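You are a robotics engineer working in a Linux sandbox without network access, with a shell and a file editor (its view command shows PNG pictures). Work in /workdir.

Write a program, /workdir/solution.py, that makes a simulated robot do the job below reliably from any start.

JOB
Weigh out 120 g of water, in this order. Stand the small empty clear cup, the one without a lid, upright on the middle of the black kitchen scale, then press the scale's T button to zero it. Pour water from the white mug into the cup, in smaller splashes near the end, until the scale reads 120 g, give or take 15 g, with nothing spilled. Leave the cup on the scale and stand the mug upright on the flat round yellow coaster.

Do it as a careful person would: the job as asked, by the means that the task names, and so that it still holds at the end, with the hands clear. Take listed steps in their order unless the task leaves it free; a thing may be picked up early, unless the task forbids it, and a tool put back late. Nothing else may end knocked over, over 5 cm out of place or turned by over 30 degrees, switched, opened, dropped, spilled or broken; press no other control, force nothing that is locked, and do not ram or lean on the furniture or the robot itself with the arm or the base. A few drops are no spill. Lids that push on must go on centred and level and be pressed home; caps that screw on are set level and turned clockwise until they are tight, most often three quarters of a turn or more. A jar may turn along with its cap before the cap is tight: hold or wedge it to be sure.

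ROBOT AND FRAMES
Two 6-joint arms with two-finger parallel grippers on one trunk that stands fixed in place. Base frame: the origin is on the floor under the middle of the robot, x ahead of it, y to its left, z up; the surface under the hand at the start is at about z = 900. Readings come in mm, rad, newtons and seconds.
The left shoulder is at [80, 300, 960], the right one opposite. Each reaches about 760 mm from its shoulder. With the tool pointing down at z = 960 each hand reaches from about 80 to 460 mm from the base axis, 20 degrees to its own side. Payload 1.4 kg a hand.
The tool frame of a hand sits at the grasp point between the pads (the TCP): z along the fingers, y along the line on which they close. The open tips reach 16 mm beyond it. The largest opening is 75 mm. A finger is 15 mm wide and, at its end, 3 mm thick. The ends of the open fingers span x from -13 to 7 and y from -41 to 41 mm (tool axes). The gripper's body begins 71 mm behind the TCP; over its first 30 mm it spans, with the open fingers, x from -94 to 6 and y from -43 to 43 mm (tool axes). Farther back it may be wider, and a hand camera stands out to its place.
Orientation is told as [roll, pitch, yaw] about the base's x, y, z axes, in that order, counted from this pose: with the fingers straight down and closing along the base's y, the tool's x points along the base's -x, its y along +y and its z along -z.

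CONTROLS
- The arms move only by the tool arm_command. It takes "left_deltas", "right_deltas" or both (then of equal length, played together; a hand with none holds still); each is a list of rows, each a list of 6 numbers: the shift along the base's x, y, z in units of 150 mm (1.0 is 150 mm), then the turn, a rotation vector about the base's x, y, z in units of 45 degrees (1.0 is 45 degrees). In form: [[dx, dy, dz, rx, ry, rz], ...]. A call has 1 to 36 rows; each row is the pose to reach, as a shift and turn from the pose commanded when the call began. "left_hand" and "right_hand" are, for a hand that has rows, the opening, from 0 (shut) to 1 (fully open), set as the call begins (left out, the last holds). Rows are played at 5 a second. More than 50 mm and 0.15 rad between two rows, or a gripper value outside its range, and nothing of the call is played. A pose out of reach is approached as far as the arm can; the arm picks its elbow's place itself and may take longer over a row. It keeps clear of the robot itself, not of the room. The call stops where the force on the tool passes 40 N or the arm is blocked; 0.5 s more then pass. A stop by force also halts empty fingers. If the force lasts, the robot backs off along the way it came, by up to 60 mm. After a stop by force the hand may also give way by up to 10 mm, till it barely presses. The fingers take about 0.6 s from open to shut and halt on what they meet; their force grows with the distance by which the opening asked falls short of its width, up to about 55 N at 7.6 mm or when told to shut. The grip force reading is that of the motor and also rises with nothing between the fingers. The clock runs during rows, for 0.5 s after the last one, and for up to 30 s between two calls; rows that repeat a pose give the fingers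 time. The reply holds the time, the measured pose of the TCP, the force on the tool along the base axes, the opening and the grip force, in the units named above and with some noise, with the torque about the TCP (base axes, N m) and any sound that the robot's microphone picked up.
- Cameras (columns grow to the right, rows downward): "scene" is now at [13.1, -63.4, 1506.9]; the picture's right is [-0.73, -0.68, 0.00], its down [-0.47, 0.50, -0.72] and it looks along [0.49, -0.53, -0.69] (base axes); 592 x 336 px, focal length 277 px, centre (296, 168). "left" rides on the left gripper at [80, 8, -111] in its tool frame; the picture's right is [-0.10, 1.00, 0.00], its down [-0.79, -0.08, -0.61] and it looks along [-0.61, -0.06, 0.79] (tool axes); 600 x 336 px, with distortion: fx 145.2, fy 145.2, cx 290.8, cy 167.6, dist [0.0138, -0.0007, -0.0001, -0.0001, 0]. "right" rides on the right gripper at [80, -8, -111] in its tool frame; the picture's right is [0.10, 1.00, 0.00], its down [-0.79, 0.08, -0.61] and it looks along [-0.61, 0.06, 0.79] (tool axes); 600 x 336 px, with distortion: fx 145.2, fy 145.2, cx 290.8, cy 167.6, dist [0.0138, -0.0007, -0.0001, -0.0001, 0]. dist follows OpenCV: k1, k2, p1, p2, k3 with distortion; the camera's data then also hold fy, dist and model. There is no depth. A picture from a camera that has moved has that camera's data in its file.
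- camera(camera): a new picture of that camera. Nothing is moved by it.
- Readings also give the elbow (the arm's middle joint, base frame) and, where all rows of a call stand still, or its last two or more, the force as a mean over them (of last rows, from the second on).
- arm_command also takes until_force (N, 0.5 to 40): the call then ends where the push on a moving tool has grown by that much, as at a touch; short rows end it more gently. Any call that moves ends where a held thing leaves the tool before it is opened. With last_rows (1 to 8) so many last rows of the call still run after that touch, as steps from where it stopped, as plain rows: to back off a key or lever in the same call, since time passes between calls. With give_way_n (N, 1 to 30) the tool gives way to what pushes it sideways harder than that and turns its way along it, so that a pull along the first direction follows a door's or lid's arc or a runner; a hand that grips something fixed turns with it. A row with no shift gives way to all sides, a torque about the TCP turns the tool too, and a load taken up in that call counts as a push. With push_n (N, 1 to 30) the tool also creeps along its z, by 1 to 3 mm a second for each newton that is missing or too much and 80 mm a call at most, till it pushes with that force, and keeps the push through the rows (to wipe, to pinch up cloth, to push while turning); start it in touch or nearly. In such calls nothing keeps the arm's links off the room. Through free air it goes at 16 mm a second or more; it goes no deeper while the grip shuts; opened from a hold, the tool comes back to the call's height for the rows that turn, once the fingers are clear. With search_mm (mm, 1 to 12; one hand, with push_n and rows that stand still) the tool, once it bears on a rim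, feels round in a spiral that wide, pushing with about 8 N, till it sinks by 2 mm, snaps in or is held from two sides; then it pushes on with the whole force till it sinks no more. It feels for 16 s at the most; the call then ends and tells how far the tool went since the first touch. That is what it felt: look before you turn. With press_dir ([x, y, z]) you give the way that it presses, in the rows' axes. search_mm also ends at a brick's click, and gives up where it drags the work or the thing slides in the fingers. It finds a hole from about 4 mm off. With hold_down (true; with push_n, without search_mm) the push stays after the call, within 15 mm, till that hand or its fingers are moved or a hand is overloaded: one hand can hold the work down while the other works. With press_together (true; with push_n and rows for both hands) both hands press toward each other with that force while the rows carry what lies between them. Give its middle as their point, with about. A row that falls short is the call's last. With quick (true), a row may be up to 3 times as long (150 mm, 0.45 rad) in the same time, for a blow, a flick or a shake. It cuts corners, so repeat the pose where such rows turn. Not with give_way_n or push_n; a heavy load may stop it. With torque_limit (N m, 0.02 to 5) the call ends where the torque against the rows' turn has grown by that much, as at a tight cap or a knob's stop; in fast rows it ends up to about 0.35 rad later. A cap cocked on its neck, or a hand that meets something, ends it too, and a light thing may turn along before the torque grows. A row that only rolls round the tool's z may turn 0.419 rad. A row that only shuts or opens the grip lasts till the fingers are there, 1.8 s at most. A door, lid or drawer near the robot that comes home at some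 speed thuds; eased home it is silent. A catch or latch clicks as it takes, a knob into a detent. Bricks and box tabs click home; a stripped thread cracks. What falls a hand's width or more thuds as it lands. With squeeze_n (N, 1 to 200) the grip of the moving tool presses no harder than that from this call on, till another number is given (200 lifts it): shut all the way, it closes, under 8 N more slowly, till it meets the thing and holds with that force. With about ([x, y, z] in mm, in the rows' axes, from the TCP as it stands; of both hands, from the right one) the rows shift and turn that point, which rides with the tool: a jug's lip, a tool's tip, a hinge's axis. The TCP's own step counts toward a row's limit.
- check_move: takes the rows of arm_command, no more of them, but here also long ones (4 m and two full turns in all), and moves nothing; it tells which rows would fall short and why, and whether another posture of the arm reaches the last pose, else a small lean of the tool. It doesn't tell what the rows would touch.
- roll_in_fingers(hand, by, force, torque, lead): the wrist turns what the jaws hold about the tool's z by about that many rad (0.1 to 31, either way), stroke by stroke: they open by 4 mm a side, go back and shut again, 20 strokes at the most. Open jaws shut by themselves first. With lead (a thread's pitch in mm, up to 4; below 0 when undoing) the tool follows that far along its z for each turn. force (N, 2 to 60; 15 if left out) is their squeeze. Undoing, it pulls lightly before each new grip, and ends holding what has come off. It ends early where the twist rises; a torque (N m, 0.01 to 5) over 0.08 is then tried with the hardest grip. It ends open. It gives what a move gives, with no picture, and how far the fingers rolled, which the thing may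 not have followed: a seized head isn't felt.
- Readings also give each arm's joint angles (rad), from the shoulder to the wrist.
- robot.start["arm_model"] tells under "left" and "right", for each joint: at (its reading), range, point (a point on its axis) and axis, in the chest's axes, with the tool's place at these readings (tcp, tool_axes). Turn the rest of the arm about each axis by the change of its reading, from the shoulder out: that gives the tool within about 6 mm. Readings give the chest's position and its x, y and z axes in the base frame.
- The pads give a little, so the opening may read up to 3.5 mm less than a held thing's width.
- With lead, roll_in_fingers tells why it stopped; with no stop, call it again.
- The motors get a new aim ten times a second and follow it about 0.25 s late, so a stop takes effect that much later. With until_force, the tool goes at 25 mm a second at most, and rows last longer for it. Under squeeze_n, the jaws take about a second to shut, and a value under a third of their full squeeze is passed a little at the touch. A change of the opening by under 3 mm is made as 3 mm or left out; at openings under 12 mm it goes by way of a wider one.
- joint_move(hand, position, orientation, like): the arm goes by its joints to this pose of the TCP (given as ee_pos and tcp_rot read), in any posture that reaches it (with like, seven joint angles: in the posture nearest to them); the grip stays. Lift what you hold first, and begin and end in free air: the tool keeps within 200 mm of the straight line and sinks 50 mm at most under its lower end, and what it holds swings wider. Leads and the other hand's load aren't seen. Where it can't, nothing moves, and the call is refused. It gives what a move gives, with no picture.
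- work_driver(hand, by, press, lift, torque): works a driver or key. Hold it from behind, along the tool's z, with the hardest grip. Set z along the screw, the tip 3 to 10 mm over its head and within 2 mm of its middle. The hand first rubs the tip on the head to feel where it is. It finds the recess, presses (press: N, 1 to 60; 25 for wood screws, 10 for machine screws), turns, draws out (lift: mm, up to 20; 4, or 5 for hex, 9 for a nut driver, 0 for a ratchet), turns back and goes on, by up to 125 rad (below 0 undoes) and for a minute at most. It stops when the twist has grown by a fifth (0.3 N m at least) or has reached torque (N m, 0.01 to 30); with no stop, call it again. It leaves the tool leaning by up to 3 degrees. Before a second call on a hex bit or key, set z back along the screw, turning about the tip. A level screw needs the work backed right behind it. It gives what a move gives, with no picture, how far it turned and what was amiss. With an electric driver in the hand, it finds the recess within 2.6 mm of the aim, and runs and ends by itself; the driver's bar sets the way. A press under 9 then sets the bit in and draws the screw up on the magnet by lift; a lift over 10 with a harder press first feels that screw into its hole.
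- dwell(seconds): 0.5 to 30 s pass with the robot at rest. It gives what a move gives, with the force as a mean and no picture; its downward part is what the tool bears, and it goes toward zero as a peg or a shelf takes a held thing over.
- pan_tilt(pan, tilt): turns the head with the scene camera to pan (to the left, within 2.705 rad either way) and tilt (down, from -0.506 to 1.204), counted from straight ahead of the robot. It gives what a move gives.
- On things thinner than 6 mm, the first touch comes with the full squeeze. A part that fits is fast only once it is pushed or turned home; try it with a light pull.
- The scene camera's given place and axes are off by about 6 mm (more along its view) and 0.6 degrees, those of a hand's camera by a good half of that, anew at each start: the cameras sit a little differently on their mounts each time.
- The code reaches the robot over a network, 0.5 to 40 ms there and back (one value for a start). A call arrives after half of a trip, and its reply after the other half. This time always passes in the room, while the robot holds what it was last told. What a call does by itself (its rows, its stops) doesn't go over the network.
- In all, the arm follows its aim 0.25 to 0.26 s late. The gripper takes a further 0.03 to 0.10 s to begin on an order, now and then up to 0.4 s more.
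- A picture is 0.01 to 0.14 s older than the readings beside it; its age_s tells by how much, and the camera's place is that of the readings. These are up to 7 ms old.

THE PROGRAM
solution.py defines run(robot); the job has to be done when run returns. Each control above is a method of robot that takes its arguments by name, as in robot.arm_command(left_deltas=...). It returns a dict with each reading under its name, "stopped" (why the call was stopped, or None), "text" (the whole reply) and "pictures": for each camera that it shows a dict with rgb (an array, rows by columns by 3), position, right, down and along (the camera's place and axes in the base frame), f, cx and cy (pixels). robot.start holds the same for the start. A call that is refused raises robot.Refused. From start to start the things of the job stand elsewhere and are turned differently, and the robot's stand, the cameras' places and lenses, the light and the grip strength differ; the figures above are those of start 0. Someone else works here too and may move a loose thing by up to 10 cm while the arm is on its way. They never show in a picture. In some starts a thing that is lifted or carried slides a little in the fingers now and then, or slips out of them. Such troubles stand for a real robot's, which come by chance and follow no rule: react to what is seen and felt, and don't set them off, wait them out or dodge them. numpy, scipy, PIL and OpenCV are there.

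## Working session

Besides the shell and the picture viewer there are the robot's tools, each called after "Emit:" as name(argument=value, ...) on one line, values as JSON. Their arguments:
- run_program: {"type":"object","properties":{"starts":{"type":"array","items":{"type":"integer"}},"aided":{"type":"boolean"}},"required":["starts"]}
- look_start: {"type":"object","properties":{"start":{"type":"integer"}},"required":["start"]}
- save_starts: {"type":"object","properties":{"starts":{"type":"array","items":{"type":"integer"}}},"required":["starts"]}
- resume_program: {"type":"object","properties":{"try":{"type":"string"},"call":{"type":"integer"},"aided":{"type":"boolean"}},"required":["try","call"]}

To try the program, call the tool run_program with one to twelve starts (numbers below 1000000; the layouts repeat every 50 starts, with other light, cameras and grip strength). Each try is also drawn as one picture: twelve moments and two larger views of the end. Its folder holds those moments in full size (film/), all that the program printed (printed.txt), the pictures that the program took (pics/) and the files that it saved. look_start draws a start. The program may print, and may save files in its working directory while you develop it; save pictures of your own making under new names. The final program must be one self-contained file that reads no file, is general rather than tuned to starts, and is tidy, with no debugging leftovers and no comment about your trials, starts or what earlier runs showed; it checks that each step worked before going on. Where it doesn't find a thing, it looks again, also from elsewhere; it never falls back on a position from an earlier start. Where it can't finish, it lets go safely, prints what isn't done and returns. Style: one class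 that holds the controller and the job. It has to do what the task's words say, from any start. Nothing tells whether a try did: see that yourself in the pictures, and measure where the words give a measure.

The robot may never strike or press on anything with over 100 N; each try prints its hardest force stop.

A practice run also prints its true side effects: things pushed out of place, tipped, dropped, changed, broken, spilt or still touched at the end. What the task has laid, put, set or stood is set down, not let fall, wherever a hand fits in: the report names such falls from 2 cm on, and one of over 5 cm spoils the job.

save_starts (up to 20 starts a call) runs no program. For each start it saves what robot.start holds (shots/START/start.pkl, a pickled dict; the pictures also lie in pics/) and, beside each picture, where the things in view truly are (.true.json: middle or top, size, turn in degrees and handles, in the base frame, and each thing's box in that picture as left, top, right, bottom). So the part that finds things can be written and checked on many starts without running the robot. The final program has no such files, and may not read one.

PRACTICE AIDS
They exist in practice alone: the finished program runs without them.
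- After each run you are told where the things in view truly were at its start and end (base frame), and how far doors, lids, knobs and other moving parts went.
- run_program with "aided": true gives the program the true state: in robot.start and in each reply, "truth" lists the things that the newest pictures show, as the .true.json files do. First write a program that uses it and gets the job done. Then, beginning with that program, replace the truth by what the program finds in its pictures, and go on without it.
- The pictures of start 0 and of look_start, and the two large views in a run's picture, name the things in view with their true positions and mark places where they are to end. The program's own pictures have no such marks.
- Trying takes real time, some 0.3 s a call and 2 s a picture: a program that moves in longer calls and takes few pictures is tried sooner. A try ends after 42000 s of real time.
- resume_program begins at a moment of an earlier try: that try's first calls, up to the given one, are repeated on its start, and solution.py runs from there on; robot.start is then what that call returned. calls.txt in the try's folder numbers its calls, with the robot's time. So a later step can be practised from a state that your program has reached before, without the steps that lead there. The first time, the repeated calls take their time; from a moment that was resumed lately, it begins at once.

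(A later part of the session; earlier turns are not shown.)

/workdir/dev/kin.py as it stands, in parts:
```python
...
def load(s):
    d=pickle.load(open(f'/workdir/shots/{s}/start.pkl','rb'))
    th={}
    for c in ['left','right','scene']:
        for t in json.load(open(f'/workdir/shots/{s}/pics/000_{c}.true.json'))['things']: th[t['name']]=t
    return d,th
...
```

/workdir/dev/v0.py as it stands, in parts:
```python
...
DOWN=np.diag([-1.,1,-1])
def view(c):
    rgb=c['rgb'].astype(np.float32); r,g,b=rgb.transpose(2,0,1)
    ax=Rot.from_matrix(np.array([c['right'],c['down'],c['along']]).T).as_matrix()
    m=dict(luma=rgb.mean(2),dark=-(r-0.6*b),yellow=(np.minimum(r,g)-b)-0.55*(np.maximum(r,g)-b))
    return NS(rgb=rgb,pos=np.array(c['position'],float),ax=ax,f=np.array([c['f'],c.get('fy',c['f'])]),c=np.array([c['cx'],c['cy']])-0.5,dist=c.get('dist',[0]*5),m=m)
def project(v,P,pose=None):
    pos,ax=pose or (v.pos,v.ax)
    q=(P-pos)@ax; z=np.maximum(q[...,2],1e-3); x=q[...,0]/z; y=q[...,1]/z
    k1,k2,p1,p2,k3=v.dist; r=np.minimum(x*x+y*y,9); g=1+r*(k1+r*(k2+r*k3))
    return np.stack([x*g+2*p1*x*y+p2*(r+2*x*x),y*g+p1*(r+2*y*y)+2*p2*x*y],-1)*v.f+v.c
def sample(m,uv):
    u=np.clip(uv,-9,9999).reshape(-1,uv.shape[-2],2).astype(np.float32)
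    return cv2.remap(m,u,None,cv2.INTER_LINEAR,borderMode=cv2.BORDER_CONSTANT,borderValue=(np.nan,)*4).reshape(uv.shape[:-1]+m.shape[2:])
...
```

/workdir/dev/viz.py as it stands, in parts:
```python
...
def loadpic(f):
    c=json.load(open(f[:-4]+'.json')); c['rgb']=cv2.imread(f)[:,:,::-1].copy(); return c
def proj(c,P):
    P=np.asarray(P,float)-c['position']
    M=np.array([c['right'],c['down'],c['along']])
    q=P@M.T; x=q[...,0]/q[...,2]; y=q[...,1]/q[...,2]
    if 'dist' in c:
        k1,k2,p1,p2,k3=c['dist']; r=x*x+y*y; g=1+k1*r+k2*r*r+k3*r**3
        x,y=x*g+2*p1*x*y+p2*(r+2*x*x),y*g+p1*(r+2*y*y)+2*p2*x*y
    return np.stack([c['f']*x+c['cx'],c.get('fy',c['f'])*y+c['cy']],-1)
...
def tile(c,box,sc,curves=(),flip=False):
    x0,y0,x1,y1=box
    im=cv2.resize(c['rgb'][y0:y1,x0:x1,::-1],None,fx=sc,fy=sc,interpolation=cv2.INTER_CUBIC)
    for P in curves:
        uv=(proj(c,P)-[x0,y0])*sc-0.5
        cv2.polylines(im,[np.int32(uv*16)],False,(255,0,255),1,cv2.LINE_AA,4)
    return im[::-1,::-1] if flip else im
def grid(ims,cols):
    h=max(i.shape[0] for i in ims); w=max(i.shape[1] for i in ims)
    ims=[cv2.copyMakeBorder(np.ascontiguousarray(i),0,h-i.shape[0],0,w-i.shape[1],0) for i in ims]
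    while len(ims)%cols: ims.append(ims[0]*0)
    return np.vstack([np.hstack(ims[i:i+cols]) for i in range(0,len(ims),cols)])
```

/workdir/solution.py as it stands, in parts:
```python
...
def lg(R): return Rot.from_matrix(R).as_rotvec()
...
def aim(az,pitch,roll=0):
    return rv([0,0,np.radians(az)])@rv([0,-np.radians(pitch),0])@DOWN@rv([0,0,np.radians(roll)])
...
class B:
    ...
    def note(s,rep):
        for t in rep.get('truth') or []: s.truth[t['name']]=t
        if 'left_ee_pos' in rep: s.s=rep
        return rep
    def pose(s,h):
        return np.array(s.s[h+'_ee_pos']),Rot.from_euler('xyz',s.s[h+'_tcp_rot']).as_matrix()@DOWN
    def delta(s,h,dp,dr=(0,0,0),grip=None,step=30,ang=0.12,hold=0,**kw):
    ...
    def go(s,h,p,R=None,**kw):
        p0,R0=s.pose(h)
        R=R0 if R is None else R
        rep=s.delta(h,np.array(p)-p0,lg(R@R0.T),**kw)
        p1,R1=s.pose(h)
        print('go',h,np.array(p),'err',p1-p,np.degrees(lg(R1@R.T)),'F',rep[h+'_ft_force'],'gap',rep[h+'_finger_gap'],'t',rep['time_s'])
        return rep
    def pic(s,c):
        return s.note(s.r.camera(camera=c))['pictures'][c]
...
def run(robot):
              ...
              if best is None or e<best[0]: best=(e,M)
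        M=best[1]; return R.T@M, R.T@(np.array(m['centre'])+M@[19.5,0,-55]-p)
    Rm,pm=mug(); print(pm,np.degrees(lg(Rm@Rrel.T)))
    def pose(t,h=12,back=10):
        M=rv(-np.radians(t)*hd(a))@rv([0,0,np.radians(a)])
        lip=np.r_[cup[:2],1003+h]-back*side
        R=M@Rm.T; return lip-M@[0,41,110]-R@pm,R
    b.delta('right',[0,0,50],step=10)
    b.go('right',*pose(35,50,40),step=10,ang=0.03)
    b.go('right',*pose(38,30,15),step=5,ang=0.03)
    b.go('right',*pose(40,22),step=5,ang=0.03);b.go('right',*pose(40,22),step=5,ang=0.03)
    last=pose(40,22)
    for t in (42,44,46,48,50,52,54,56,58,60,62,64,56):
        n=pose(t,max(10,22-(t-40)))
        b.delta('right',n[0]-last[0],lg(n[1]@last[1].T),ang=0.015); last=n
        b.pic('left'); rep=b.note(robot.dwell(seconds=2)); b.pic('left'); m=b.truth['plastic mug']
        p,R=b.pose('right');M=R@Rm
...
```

Emit:
resume_program(try="005_start4", call=56, aided=true)

```text
start 4: the program ran to its end; ended at 129 s after 62 calls; force stops 0; side effects: jug tipped; jug is still touched; picture: runs/009_start4/film.png
truly, at the start (base frame, mm): rinsing cup middle [536.0, 277.0, 943.0], turned 95.0 degrees; kitchen scale pan top [548.0, 90.0, 918.0], turned -90.0 degrees; kitchen scale tare button middle [444.0, 35.0, 919.0], slid to -0.0 (shut 0.0, open 2.0); plastic mug middle [474.0, -205.0, 955.0], turned 173.0 degrees; round coaster middle [644.0, -86.0, 902.0], turned -80.0 degrees; kitchen scale middle [530.0, 90.0, 909.0], turned -90.0 degrees; gear bearing middle [660.0, -300.0, 907.0], turned -90.0 degrees; sorting tray middle [687.0, -430.0, 917.0], turned -90.0 degrees; sponge middle [700.0, 390.0, 916.0]; chick figurine middle [672.0, 480.0, 920.0], turned -60.0 degrees; sanding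 block middle [720.0, 280.0, 915.0], turned -2.0 degrees; fox figurine middle [667.0, 529.0, 925.0], turned -100.0 degrees; plastic scraper middle [725.0, 212.0, 906.0], turned -90.0 degrees
truly, at the end (base frame, mm): rinsing cup middle [545.0, 112.0, 961.0], turned 65.0 degrees; kitchen scale pan top [548.0, 90.0, 918.0], turned -90.0 degrees; kitchen scale tare button middle [444.0, 35.0, 919.0], slid to -0.0 (shut 0.0, open 2.0); plastic mug middle [582.0, 19.0, 1009.0], turned -148.0 degrees; round coaster middle [644.0, -86.0, 902.0], turned -80.0 degrees; kitchen scale middle [530.0, 90.0, 909.0], turned -90.0 degrees; cracked print middle [760.0, -37.0, 914.0], turned -110.0 degrees; sanding block middle [720.0, 280.0, 915.0], turned -2.0 degrees; plastic scraper middle [725.0, 212.0, 906.0], turned -90.0 degrees; sponge middle [700.0, 390.0, 916.0]; dryer heat dial middle [751.0, -230.0, 944.0], turned to -45.0 degrees (shut -45.0, open 45.0); toy sailboat middle [837.0, -36.0, 923.0], turned -80.0 degrees; gear bearing middle [660.0, -300.0, 907.0], turned -90.0 degrees; cracked print middle [831.0, 88.0, 917.0], turned -90.0 degrees; chick figurine middle [672.0, 480.0, 920.0], turned -60.0 degrees; fox figurine middle [667.0, 529.0, 925.0], turned -100.0 degrees
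truly, parts that move: kitchen scale tare button slides from 0 (shut) to 2 (open) mm: -0 at the start, -0 to -0 on the way, -0 at the end; dryer heat dial turns from -45 (shut) to 45 (open) degrees: -45 at the start, -45 to -45 on the way, -45 at the end; green gear turns from 0 (shut) to 360 (open) degrees: -0 at the start, -0 to -0 on the way, -0 at the end; green sun gear turns from 0 (shut) to 360 (open) degrees: 0 at the start, 0 to 0 on the way, 0 at the end; dryer start button slides from 0 (shut) to 2 (open) mm: -0 at the start, -0 to -0 on the way, -0 at the end
go left [470 240 975] err [-1.8 -1.2  2.6] [-0.29  0.06 -0.98] F [4.5, 0.0, 1.6] gap 0.0 t 69.3
[ 2.27  0.56 96.78] [-2.  -2.  -8.5]
go right [ 540.18  -41.7  1028.8 ] err [-6.78 -9.5  -7.5 ] [ 0.11  1.8  -1.59] F [-5.8, -4.0, -5.8] gap 10.5 t 75.6
go right [ 528.27  -21.07 1012.2 ] err [3.43 0.77 3.5 ] [0.27 0.04 0.99] F [2.8, 1.0, -1.6] gap 10.5 t 77.5
go right [ 526.11  -17.33 1006.5 ] err [2.09 1.03 4.7 ] [ 0.65 -1.02  0.03] F [1.2, 0.8, -0.4] gap 10.5 t 78.6
go right [ 526.11  -17.33 1006.5 ] err [0.49 1.73 1.9 ] [ 0.05 -0.64  0.15] F [0.4, -1.8, -2.8] gap 10.5 t 79.5
42 42.1 41 [579.0, 12.0, 1002.0] lip [ 562.07   82.17 1024.11] [] [] [551.0, 101.0, 961.0]
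44 44.2 43 [579.0, 12.0, 1001.0] lip [ 562.01   82.11 1021.37] [] [] [550.0, 103.0, 961.0]
46 46.2 45 [579.0, 12.0, 1001.0] lip [ 561.45   82.38 1019.32] [] [] [549.0, 105.0, 961.0]
48 48.0 47 [580.0, 12.0, 1001.0] lip [ 562.05   82.09 1017.7 ] [] [] [548.0, 107.0, 961.0]
50 50.2 49 [580.0, 13.0, 1003.0] lip [ 562.1    82.71 1016.66] [] [] [547.0, 108.0, 961.0]
52 52.3 51 [581.0, 13.0, 1004.0] lip [ 562.43   82.34 1015.52] [] [] [546.0, 110.0, 961.0]
54 54.3 53 [582.0, 14.0, 1005.0] lip [ 562.98   82.59 1014.91] [] [] [546.0, 111.0, 961.0]
56 56.5 55 [581.0, 15.0, 1008.0] lip [ 562.69   83.4  1015.3 ] [] [] [546.0, 111.0, 961.0]
58 58.7 57 [582.0, 16.0, 1011.0] lip [ 563.16   83.52 1015.61] [] [] [546.0, 112.0, 961.0]
60 60.6 59 [582.0, 18.0, 1014.0] lip [ 563.46   84.51 1016.82] [] [] [546.0, 112.0, 961.0]
62 62.4 61 [583.0, 19.0, 1018.0] lip [ 563.99   84.99 1020.17] [] [] [546.0, 112.0, 961.0]
64 64.4 63 [584.0, 19.0, 1022.0] lip [ 565.01   84.36 1021.87] [] [] [546.0, 112.0, 961.0]
56 56.7 55 [582.0, 19.0, 1009.0] lip [ 565.53   84.51 1017.42] [] [] [545.0, 112.0, 961.0]
```

```bash
cd /workdir; cat > /tmp/a.py <<'E'
from viz import *
import glob
D='runs/009_start4/pics/'
s=sorted(glob.glob(D+'*scene.png'))[-1]; L=sorted(glob.glob(D+'*left.png'))[-26:]; r=sorted(glob.glob(D+'*right.png'))[-1]
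a=grid([tile(loadpic(s),(150,70,400,238),2),tile(loadpic(L[18]),(0,0,500,336),1,[],1),tile(loadpic(r),(100,0,600,336),1,[],1)],3)
b=grid([tile(loadpic(l),(100,40,266,230),1,[],1) for l in L],9)
cv2.imwrite('/tmp/m.png',np.vstack([a[:,:b.shape[1]],b]))
E
./py /tmp/a.py
```

```text
(no output)
```

View /tmp/m.png

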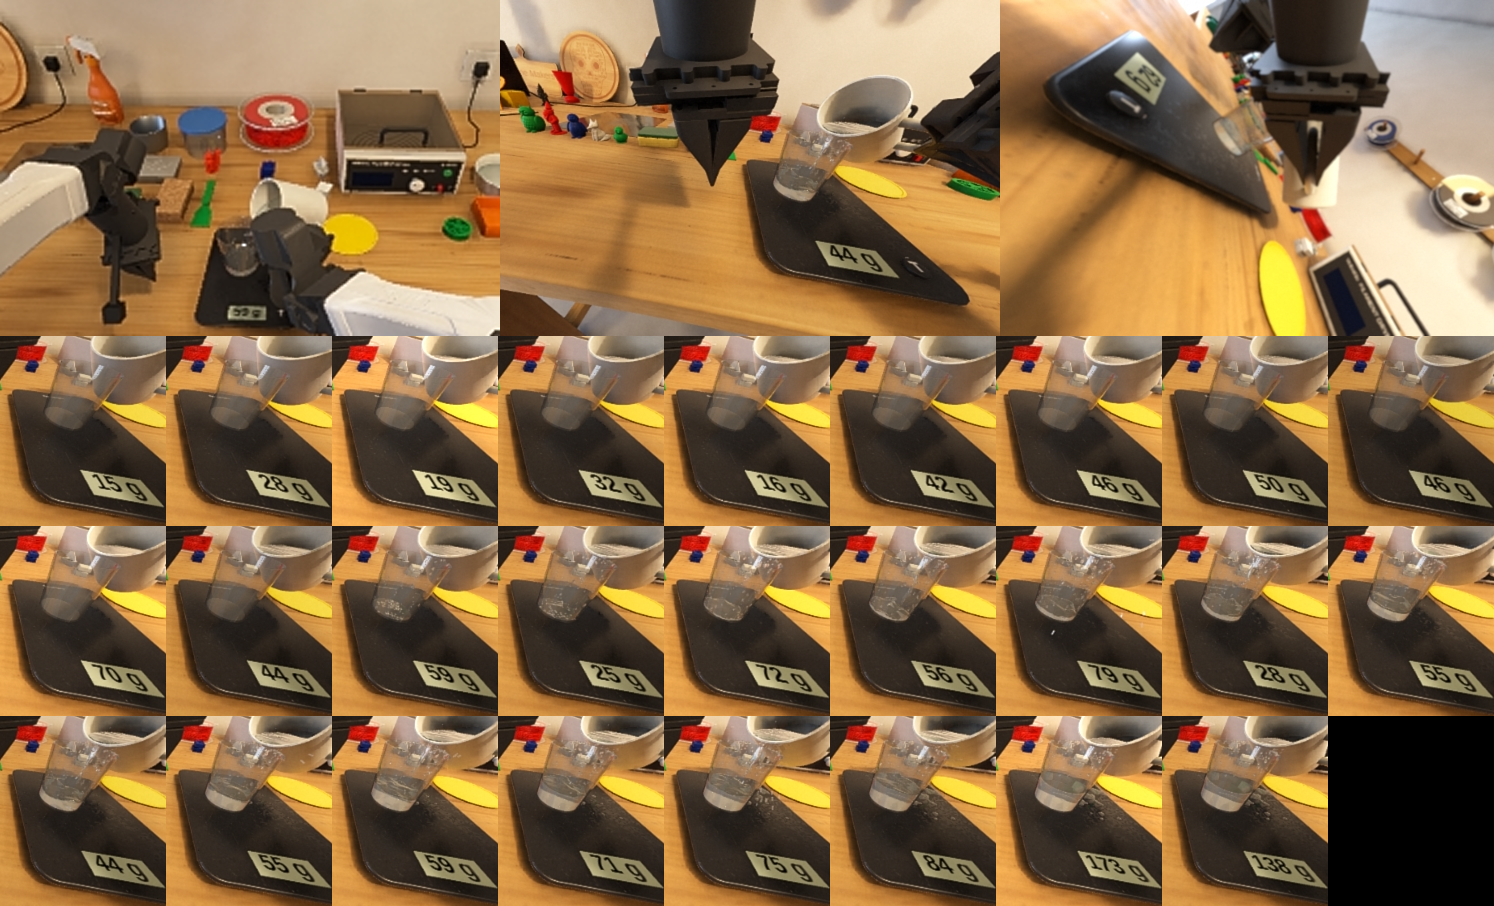

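```bash
cd /workdir
python3 - <<'E'
s=open('solution.py').read()
s=s.replace("1003+h]","1003+h/np.sin(np.radians(t))+(35-back)/np.tan(np.radians(t))]").replace("h=12,back=10","h=9,back=12")
s=s[:s.index("    b.go('right',*pose(35,50,40)")]+'''    b.go('right',*pose(35,35,40),step=10,ang=0.03)
    b.go('right',*pose(38,20,15),step=5,ang=0.03)
    b.go('right',*pose(44),step=5,ang=0.03);b.go('right',*pose(44),step=5,ang=0.03)
    last=pose(44); log=[]
    for t in (47,50,53,56,59,54,61,56,62,57,63,58,64,59):
        n=pose(t)
        b.delta('right',n[0]-last[0],lg(n[1]@last[1].T),ang=0.02); last=n
        for w in (0,0.8,2):
            if w: b.note(robot.dwell(seconds=w))
            log.append((t,b.s['time_s'],b.pic('left')))
        m=b.truth['plastic mug']
        p,R=b.pose('right');M=R@Rm
        print(t,round(np.degrees(np.arccos(M[2,2])),1),m['tilt'],'lip',p+R@pm+M@[0,41,110],b.truth['rinsing cup']['centre'])
    pickle.dump(log,open('log.pkl','wb'))
'''
open('solution.py','w').write(s)
E
```

```text
(no output)
```

Emit:
resume_program(try="005_start4", call=56, aided=true)

```text
start 4: the program ran to its end; ended at 155 s after 92 calls; force stops 0; side effects: jug tipped; spilled 16 ml or g; jug is still touched; something was spilt; picture: runs/010_start4/film.png
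truly, at the start (base frame, mm): rinsing cup middle [536.0, 277.0, 943.0], turned 95.0 degrees; kitchen scale pan top [548.0, 90.0, 918.0], turned -90.0 degrees; kitchen scale tare button middle [444.0, 35.0, 919.0], slid to -0.0 (shut 0.0, open 2.0); plastic mug middle [474.0, -205.0, 955.0], turned 173.0 degrees; round coaster middle [644.0, -86.0, 902.0], turned -80.0 degrees; kitchen scale middle [530.0, 90.0, 909.0], turned -90.0 degrees; gear bearing middle [660.0, -300.0, 907.0], turned -90.0 degrees; sorting tray middle [687.0, -430.0, 917.0], turned -90.0 degrees; sponge middle [700.0, 390.0, 916.0]; chick figurine middle [672.0, 480.0, 920.0], turned -60.0 degrees; sanding block middle [720.0, 280.0, 915.0], turned -2.0 degrees; fox figurine middle [667.0, 529.0, 925.0], turned -100.0 degrees; plastic scraper middle [725.0, 212.0, 906.0], turned -90.0 degrees
truly, at the end (base frame, mm): rinsing cup middle [557.0, 92.0, 961.0], turned 67.0 degrees; kitchen scale pan top [548.0, 90.0, 918.0], turned -90.0 degrees; kitchen scale tare button middle [444.0, 35.0, 919.0], slid to -0.0 (shut 0.0, open 2.0); plastic mug middle [582.0, 17.0, 1026.0], turned -148.0 degrees; round coaster middle [644.0, -86.0, 902.0], turned -81.0 degrees; kitchen scale middle [530.0, 90.0, 909.0], turned -90.0 degrees; cracked print middle [760.0, -37.0, 914.0], turned -110.0 degrees; sanding block middle [720.0, 280.0, 915.0], turned -2.0 degrees; plastic scraper middle [725.0, 212.0, 906.0], turned -90.0 degrees; sponge middle [700.0, 390.0, 916.0]; dryer heat dial middle [751.0, -230.0, 944.0], turned to -45.0 degrees (shut -45.0, open 45.0); toy sailboat middle [837.0, -36.0, 923.0], turned -80.0 degrees; green gear middle [646.0, -304.0, 911.0], turned to -0.0 degrees (shut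 0.0, open 360.0); chick figurine middle [672.0, 480.0, 920.0], turned -60.0 degrees; green sun gear middle [660.0, -300.0, 912.0], turned to 0.0 degrees (shut 0.0, open 360.0); gear bearing middle [660.0, -300.0, 907.0], turned -90.0 degrees
truly, parts that move: kitchen scale tare button slides from 0 (shut) to 2 (open) mm: -0 at the start, -0 to -0 on the way, -0 at the end; dryer heat dial turns from -45 (shut) to 45 (open) degrees: -45 at the start, -45 to -45 on the way, -45 at the end; green gear turns from 0 (shut) to 360 (open) degrees: -0 at the start, -0 to -0 on the way, -0 at the end; green sun gear turns from 0 (shut) to 360 (open) degrees: 0 at the start, 0 to 0 on the way, 0 at the end
go left [470 240 975] err [-0.5 -1.5  3.7] [ 0.08 -0.25 -0.77] F [2.6, -0.2, 0.4] gap 0.0 t 69.3
[ 2.27  0.56 96.78] [-2.  -2.  -8.5]
go right [ 540.18  -41.7  1032.68] err [ -6.28 -10.2   -8.58] [-0.28  1.93 -1.91] F [-5.3, -4.3, -4.5] gap 10.5 t 75.6
go right [ 528.27  -21.07 1040.29] err [3.13 1.07 0.41] [0.59 0.07 1.28] F [-3.6, -4.4, -5.6] gap 10.5 t 77.7
go right [ 527.68  -20.04 1025.93] err [2.52 2.54 6.47] [ 0.26 -0.82  1.08] F [1.7, 1.2, -0.3] gap 10.5 t 79.0
go right [ 527.68  -20.04 1025.93] err [0.12 1.54 2.47] [-0.09 -0.55  0.16] F [0.6, -0.3, -1.3] gap 10.5 t 79.9
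47 47.3 46 lip [ 564.04   79.98 1037.05] [558.0, 89.0, 961.0]
50 50.2 49 lip [ 564.48   80.55 1035.44] [558.0, 89.0, 961.0]
53 53.5 52 lip [ 564.25   80.54 1031.87] [558.0, 89.0, 961.0]
56 56.4 55 lip [ 563.7    81.33 1031.5 ] [558.0, 89.0, 961.0]
59 59.4 58 lip [ 564.49   81.67 1032.62] [558.0, 89.0, 961.0]
54 55.1 54 lip [ 565.98   80.59 1032.2 ] [558.0, 90.0, 961.0]
61 61.3 60 lip [ 565.28   80.95 1033.76] [558.0, 90.0, 961.0]
56 57.2 56 lip [ 565.76   81.04 1031.82] [557.0, 91.0, 961.0]
62 62.4 61 lip [ 565.91   80.84 1032.52] [557.0, 91.0, 961.0]
57 58.2 57 lip [ 566.07   80.63 1030.16] [557.0, 91.0, 961.0]
63 63.3 62 lip [ 566.36   83.29 1036.46] [557.0, 91.0, 961.0]
58 59.2 58 lip [ 565.95   82.01 1030.86] [557.0, 91.0, 961.0]
64 64.4 63 lip [ 566.96   81.64 1036.42] [557.0, 91.0, 961.0]
59 60.1 59 lip [ 565.97   81.24 1030.16] [557.0, 92.0, 961.0]
```

```bash
cd /workdir; cat > /tmp/a.py <<'E'
from viz import *
import glob
log=pickle.load(open(sorted(glob.glob('runs/*_start4/log.pkl'))[-1],'rb'))
ims=[]
for t,ts,c in log:
    im=np.ascontiguousarray(tile(c,(100,45,240,240),1,[],1)); cv2.putText(im,f'{t} {ts}',(2,190),0,0.4,(255,255,255),1); ims.append(im)
cv2.imwrite('/tmp/m.png',grid(ims[3:39],12))
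E
./py /tmp/a.py
```

```text
(no output)
```

View /tmp/m.png

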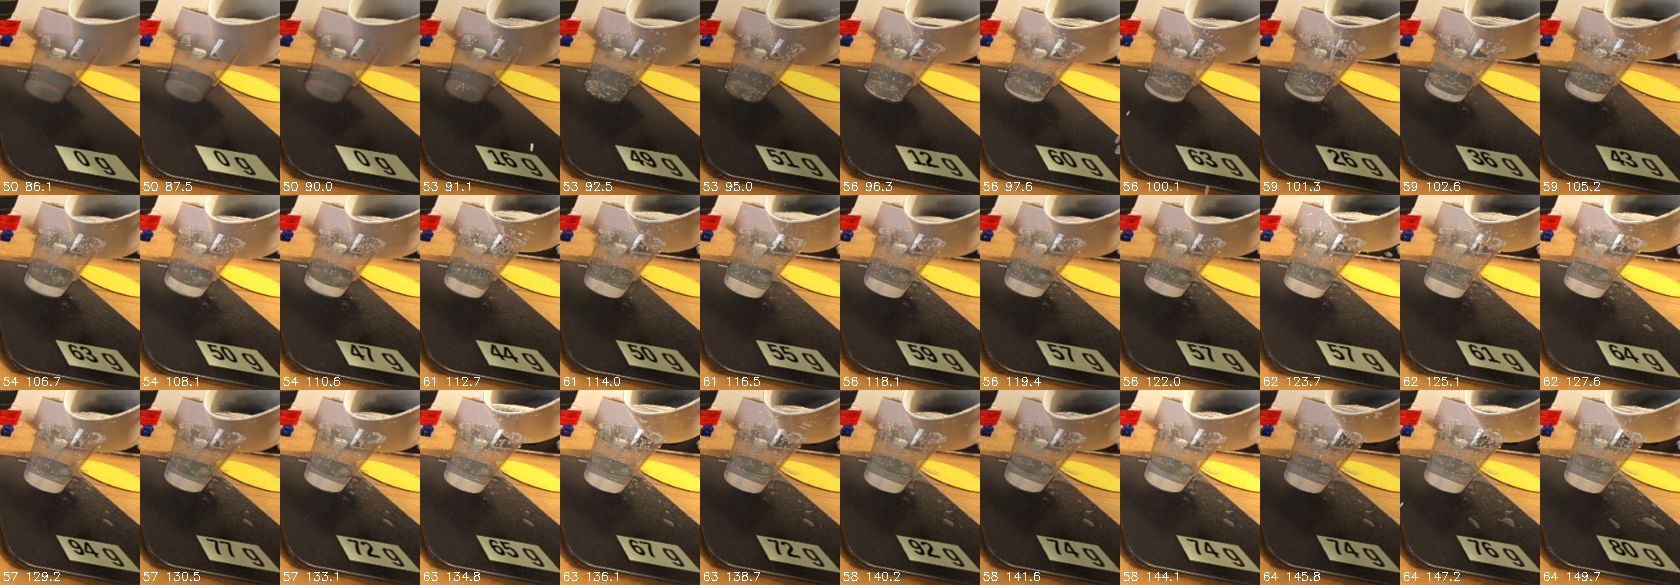

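```bash
cd /workdir
ls -la --time-style=full-iso runs/010_start4/pics/*.png | awk '{print substr($7,1,8), substr($9,22)}' | tail -44 | tr '\n' ' '; ls -ld --time-style=full-iso runs/* | awk '{print substr($7,1,8), $9}'| tr '\n' ' '
cat > /tmp/a.py <<'E'
from viz import *
import glob
log=pickle.load(open('runs/010_start4/log.pkl','rb'))
ims=[]
for i in (6,9,12,13,18,19,30,37):
    t,ts,c=log[i]
    im=np.ascontiguousarray(tile(c,(120,110,230,230),3.5,[],1)); cv2.putText(im,f'{t} {ts}',(2,410),0,0.5,(255,255,255),1); ims.append(im)
cv2.imwrite('/tmp/m.png',grid(ims,4))
E
./py /tmp/a.py
```

```text
00:00:00 069_scene.png 00:00:00 079_left.png 00:00:00 081_left.png 00:00:00 083_left.png 00:00:00 086_left.png 00:00:00 088_left.png 00:00:00 090_left.png 00:00:00 093_left.png 00:00:00 095_left.png 00:00:00 097_left.png 00:00:00 100_left.png 00:00:00 102_left.png 00:00:00 104_left.png 00:00:00 106_left.png 00:00:00 109_left.png 00:00:00 111_left.png 00:00:00 113_left.png 00:00:00 116_left.png 00:00:00 118_left.png 00:00:00 120_left.png 00:00:00 123_left.png 00:00:00 125_left.png 00:00:00 127_left.png 00:00:00 129_left.png 00:00:00 132_left.png 00:00:00 134_left.png 00:00:00 136_left.png 00:00:00 138_left.png 00:00:00 141_left.png 00:00:00 143_left.png 00:00:00 145_left.png 00:00:00 147_left.png 00:00:00 150_left.png 00:00:00 152_left.png 00:00:00 154_left.png 00:00:00 156_left.png 00:00:00 159_left.png 00:00:00 161_left.png 00:00:00 163_left.png 00:00:00 165_left.png 00:00:00 167_left.png 00:00:00 170_left.png 00:00:00 172_left.png 13:13:22 runs/004_start4 13:20:46 runs/005_start4 13:28:10 runs/006_start59 13:28:17 runs/006_start61 13:28:15 runs/006_start72 13:28:14 runs/006_start80 13:51:26 runs/008_start4 14:57:29 runs/009_start4 16:37:56 runs/010_start4 
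```

View /tmp/m.png

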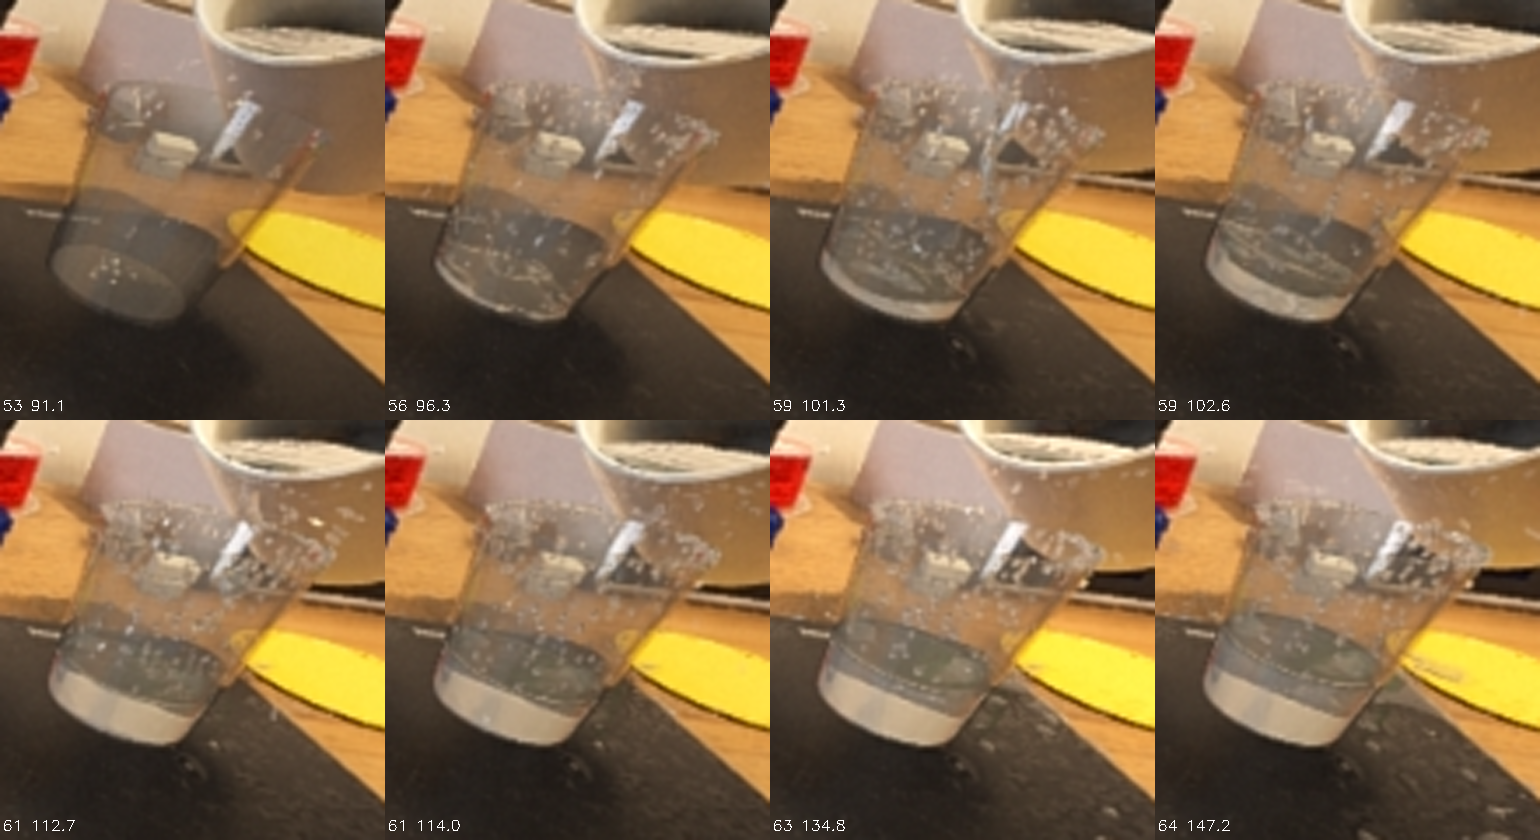

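```bash
cd /workdir
cat > /tmp/a.py <<'E'
from viz import *
from v0 import *
import glob
acc={'x':[], 'y':[]}
ims=[]
for s in range(50):
    d,th=load(s)
    for h in ('left','right'):
        v=view(d['pictures'][h]); R=Rot.from_euler('xyz',d[h+'_tcp_rot']).as_matrix()@DOWN; p=np.array(d[h+'_ee_pos'])
        Zz,Y=np.meshgrid(np.arange(30,-60,-0.2),np.arange(-70,70,0.2),indexing='ij')
        acc['x'].append(sample(v.m['luma'],project(v,np.stack([Y*0+5,Y,Zz],-1)@R.T+p)))
for k in (0,1):
    m=np.median(acc['x'][k::2],0); 
    for z in (16,14,12,8,0,-10,-20,-30,-40):
        row=m[int((30-z)/0.2)]; t=(row.min()+np.median(row))/2; e=np.nonzero(np.diff(row<t))[0]*0.2-70
        print(k,z,e,row.min().round())
    ims.append(cv2.cvtColor(np.uint8(m),cv2.COLOR_GRAY2BGR))
top=grid(ims,2); ims=[]
for s in range(0,50):
    d,th=load(s); c=d['pictures']['scene']; u=np.int32(proj(c,th['plastic mug']['centre']))
    if s%3==1 and len(ims)<14: ims.append(tile(c,(u[0]-25,u[1]-32,u[0]+25,u[1]+25),4))
cv2.imwrite('/tmp/m.png',np.vstack([top[::2],grid(ims,7)]))
E
./py /tmp/a.py
```

```text
0 16 [-50.  -49.4 -48.4 -48.2 -37. ] 75.0
0 14 [-60.8 -43.8 -37.6  37.8  38.4  38.8  39.2] 66.0
0 12 [-67.4 -43.4 -37.2  36.6  40.4] 61.0
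0 8 [-43.  -36.   35.8  41.4] 48.0
0 0 [-44.2 -34.2  34.2  42.4] 40.0
0 -10 [-69.4 -68.2 -67.8 -47.  -32.4  32.8  44.4] 38.0
0 -20 [-69.8 -68.  -65.4 -62.2 -62.  -53.2 -29.8  31.2  49.4] 37.0
0 -30 [-68.2 -67.4 -56.  -27.6  30.   51.6] 34.0
0 -40 [-55.2 -45.2 -45.  -44.6 -27.4 -27.   29.2  47.   48.8  49.2] 31.0
1 16 [-40.4 -33.4 -32.  -31.8 -30.8 -26.8 -26.2  -8.6] 62.0
1 14 [-40.6 -33.6 -30.2 -27.4 -25.  -12.6] 57.0
1 12 [-41.6 -34.8 -34.  -33.8 -29.4 -28.8 -28.2 -27.6 -24.2 -18.6 -16.6 -13.4  38.2  40.8  41.4  42.2] 54.0
1 8 [-41.8 -35.   35.8  42.8] 39.0
1 0 [-42.8 -34.4  33.2  44.2] 33.0
1 -10 [-45.4 -34.8 -34.6 -34.4  31.   46.4] 31.0
1 -20 [-43.6 -35.   29.   48.4] 28.0
1 -30 [-49.6 -45.  -44.8 -44.6 -44.  -42.4 -42.2 -30.4  26.8  52.4] 28.0
1 -40 [-34.4 -30.   25.   53.8  55.   55.2] 27.0
```

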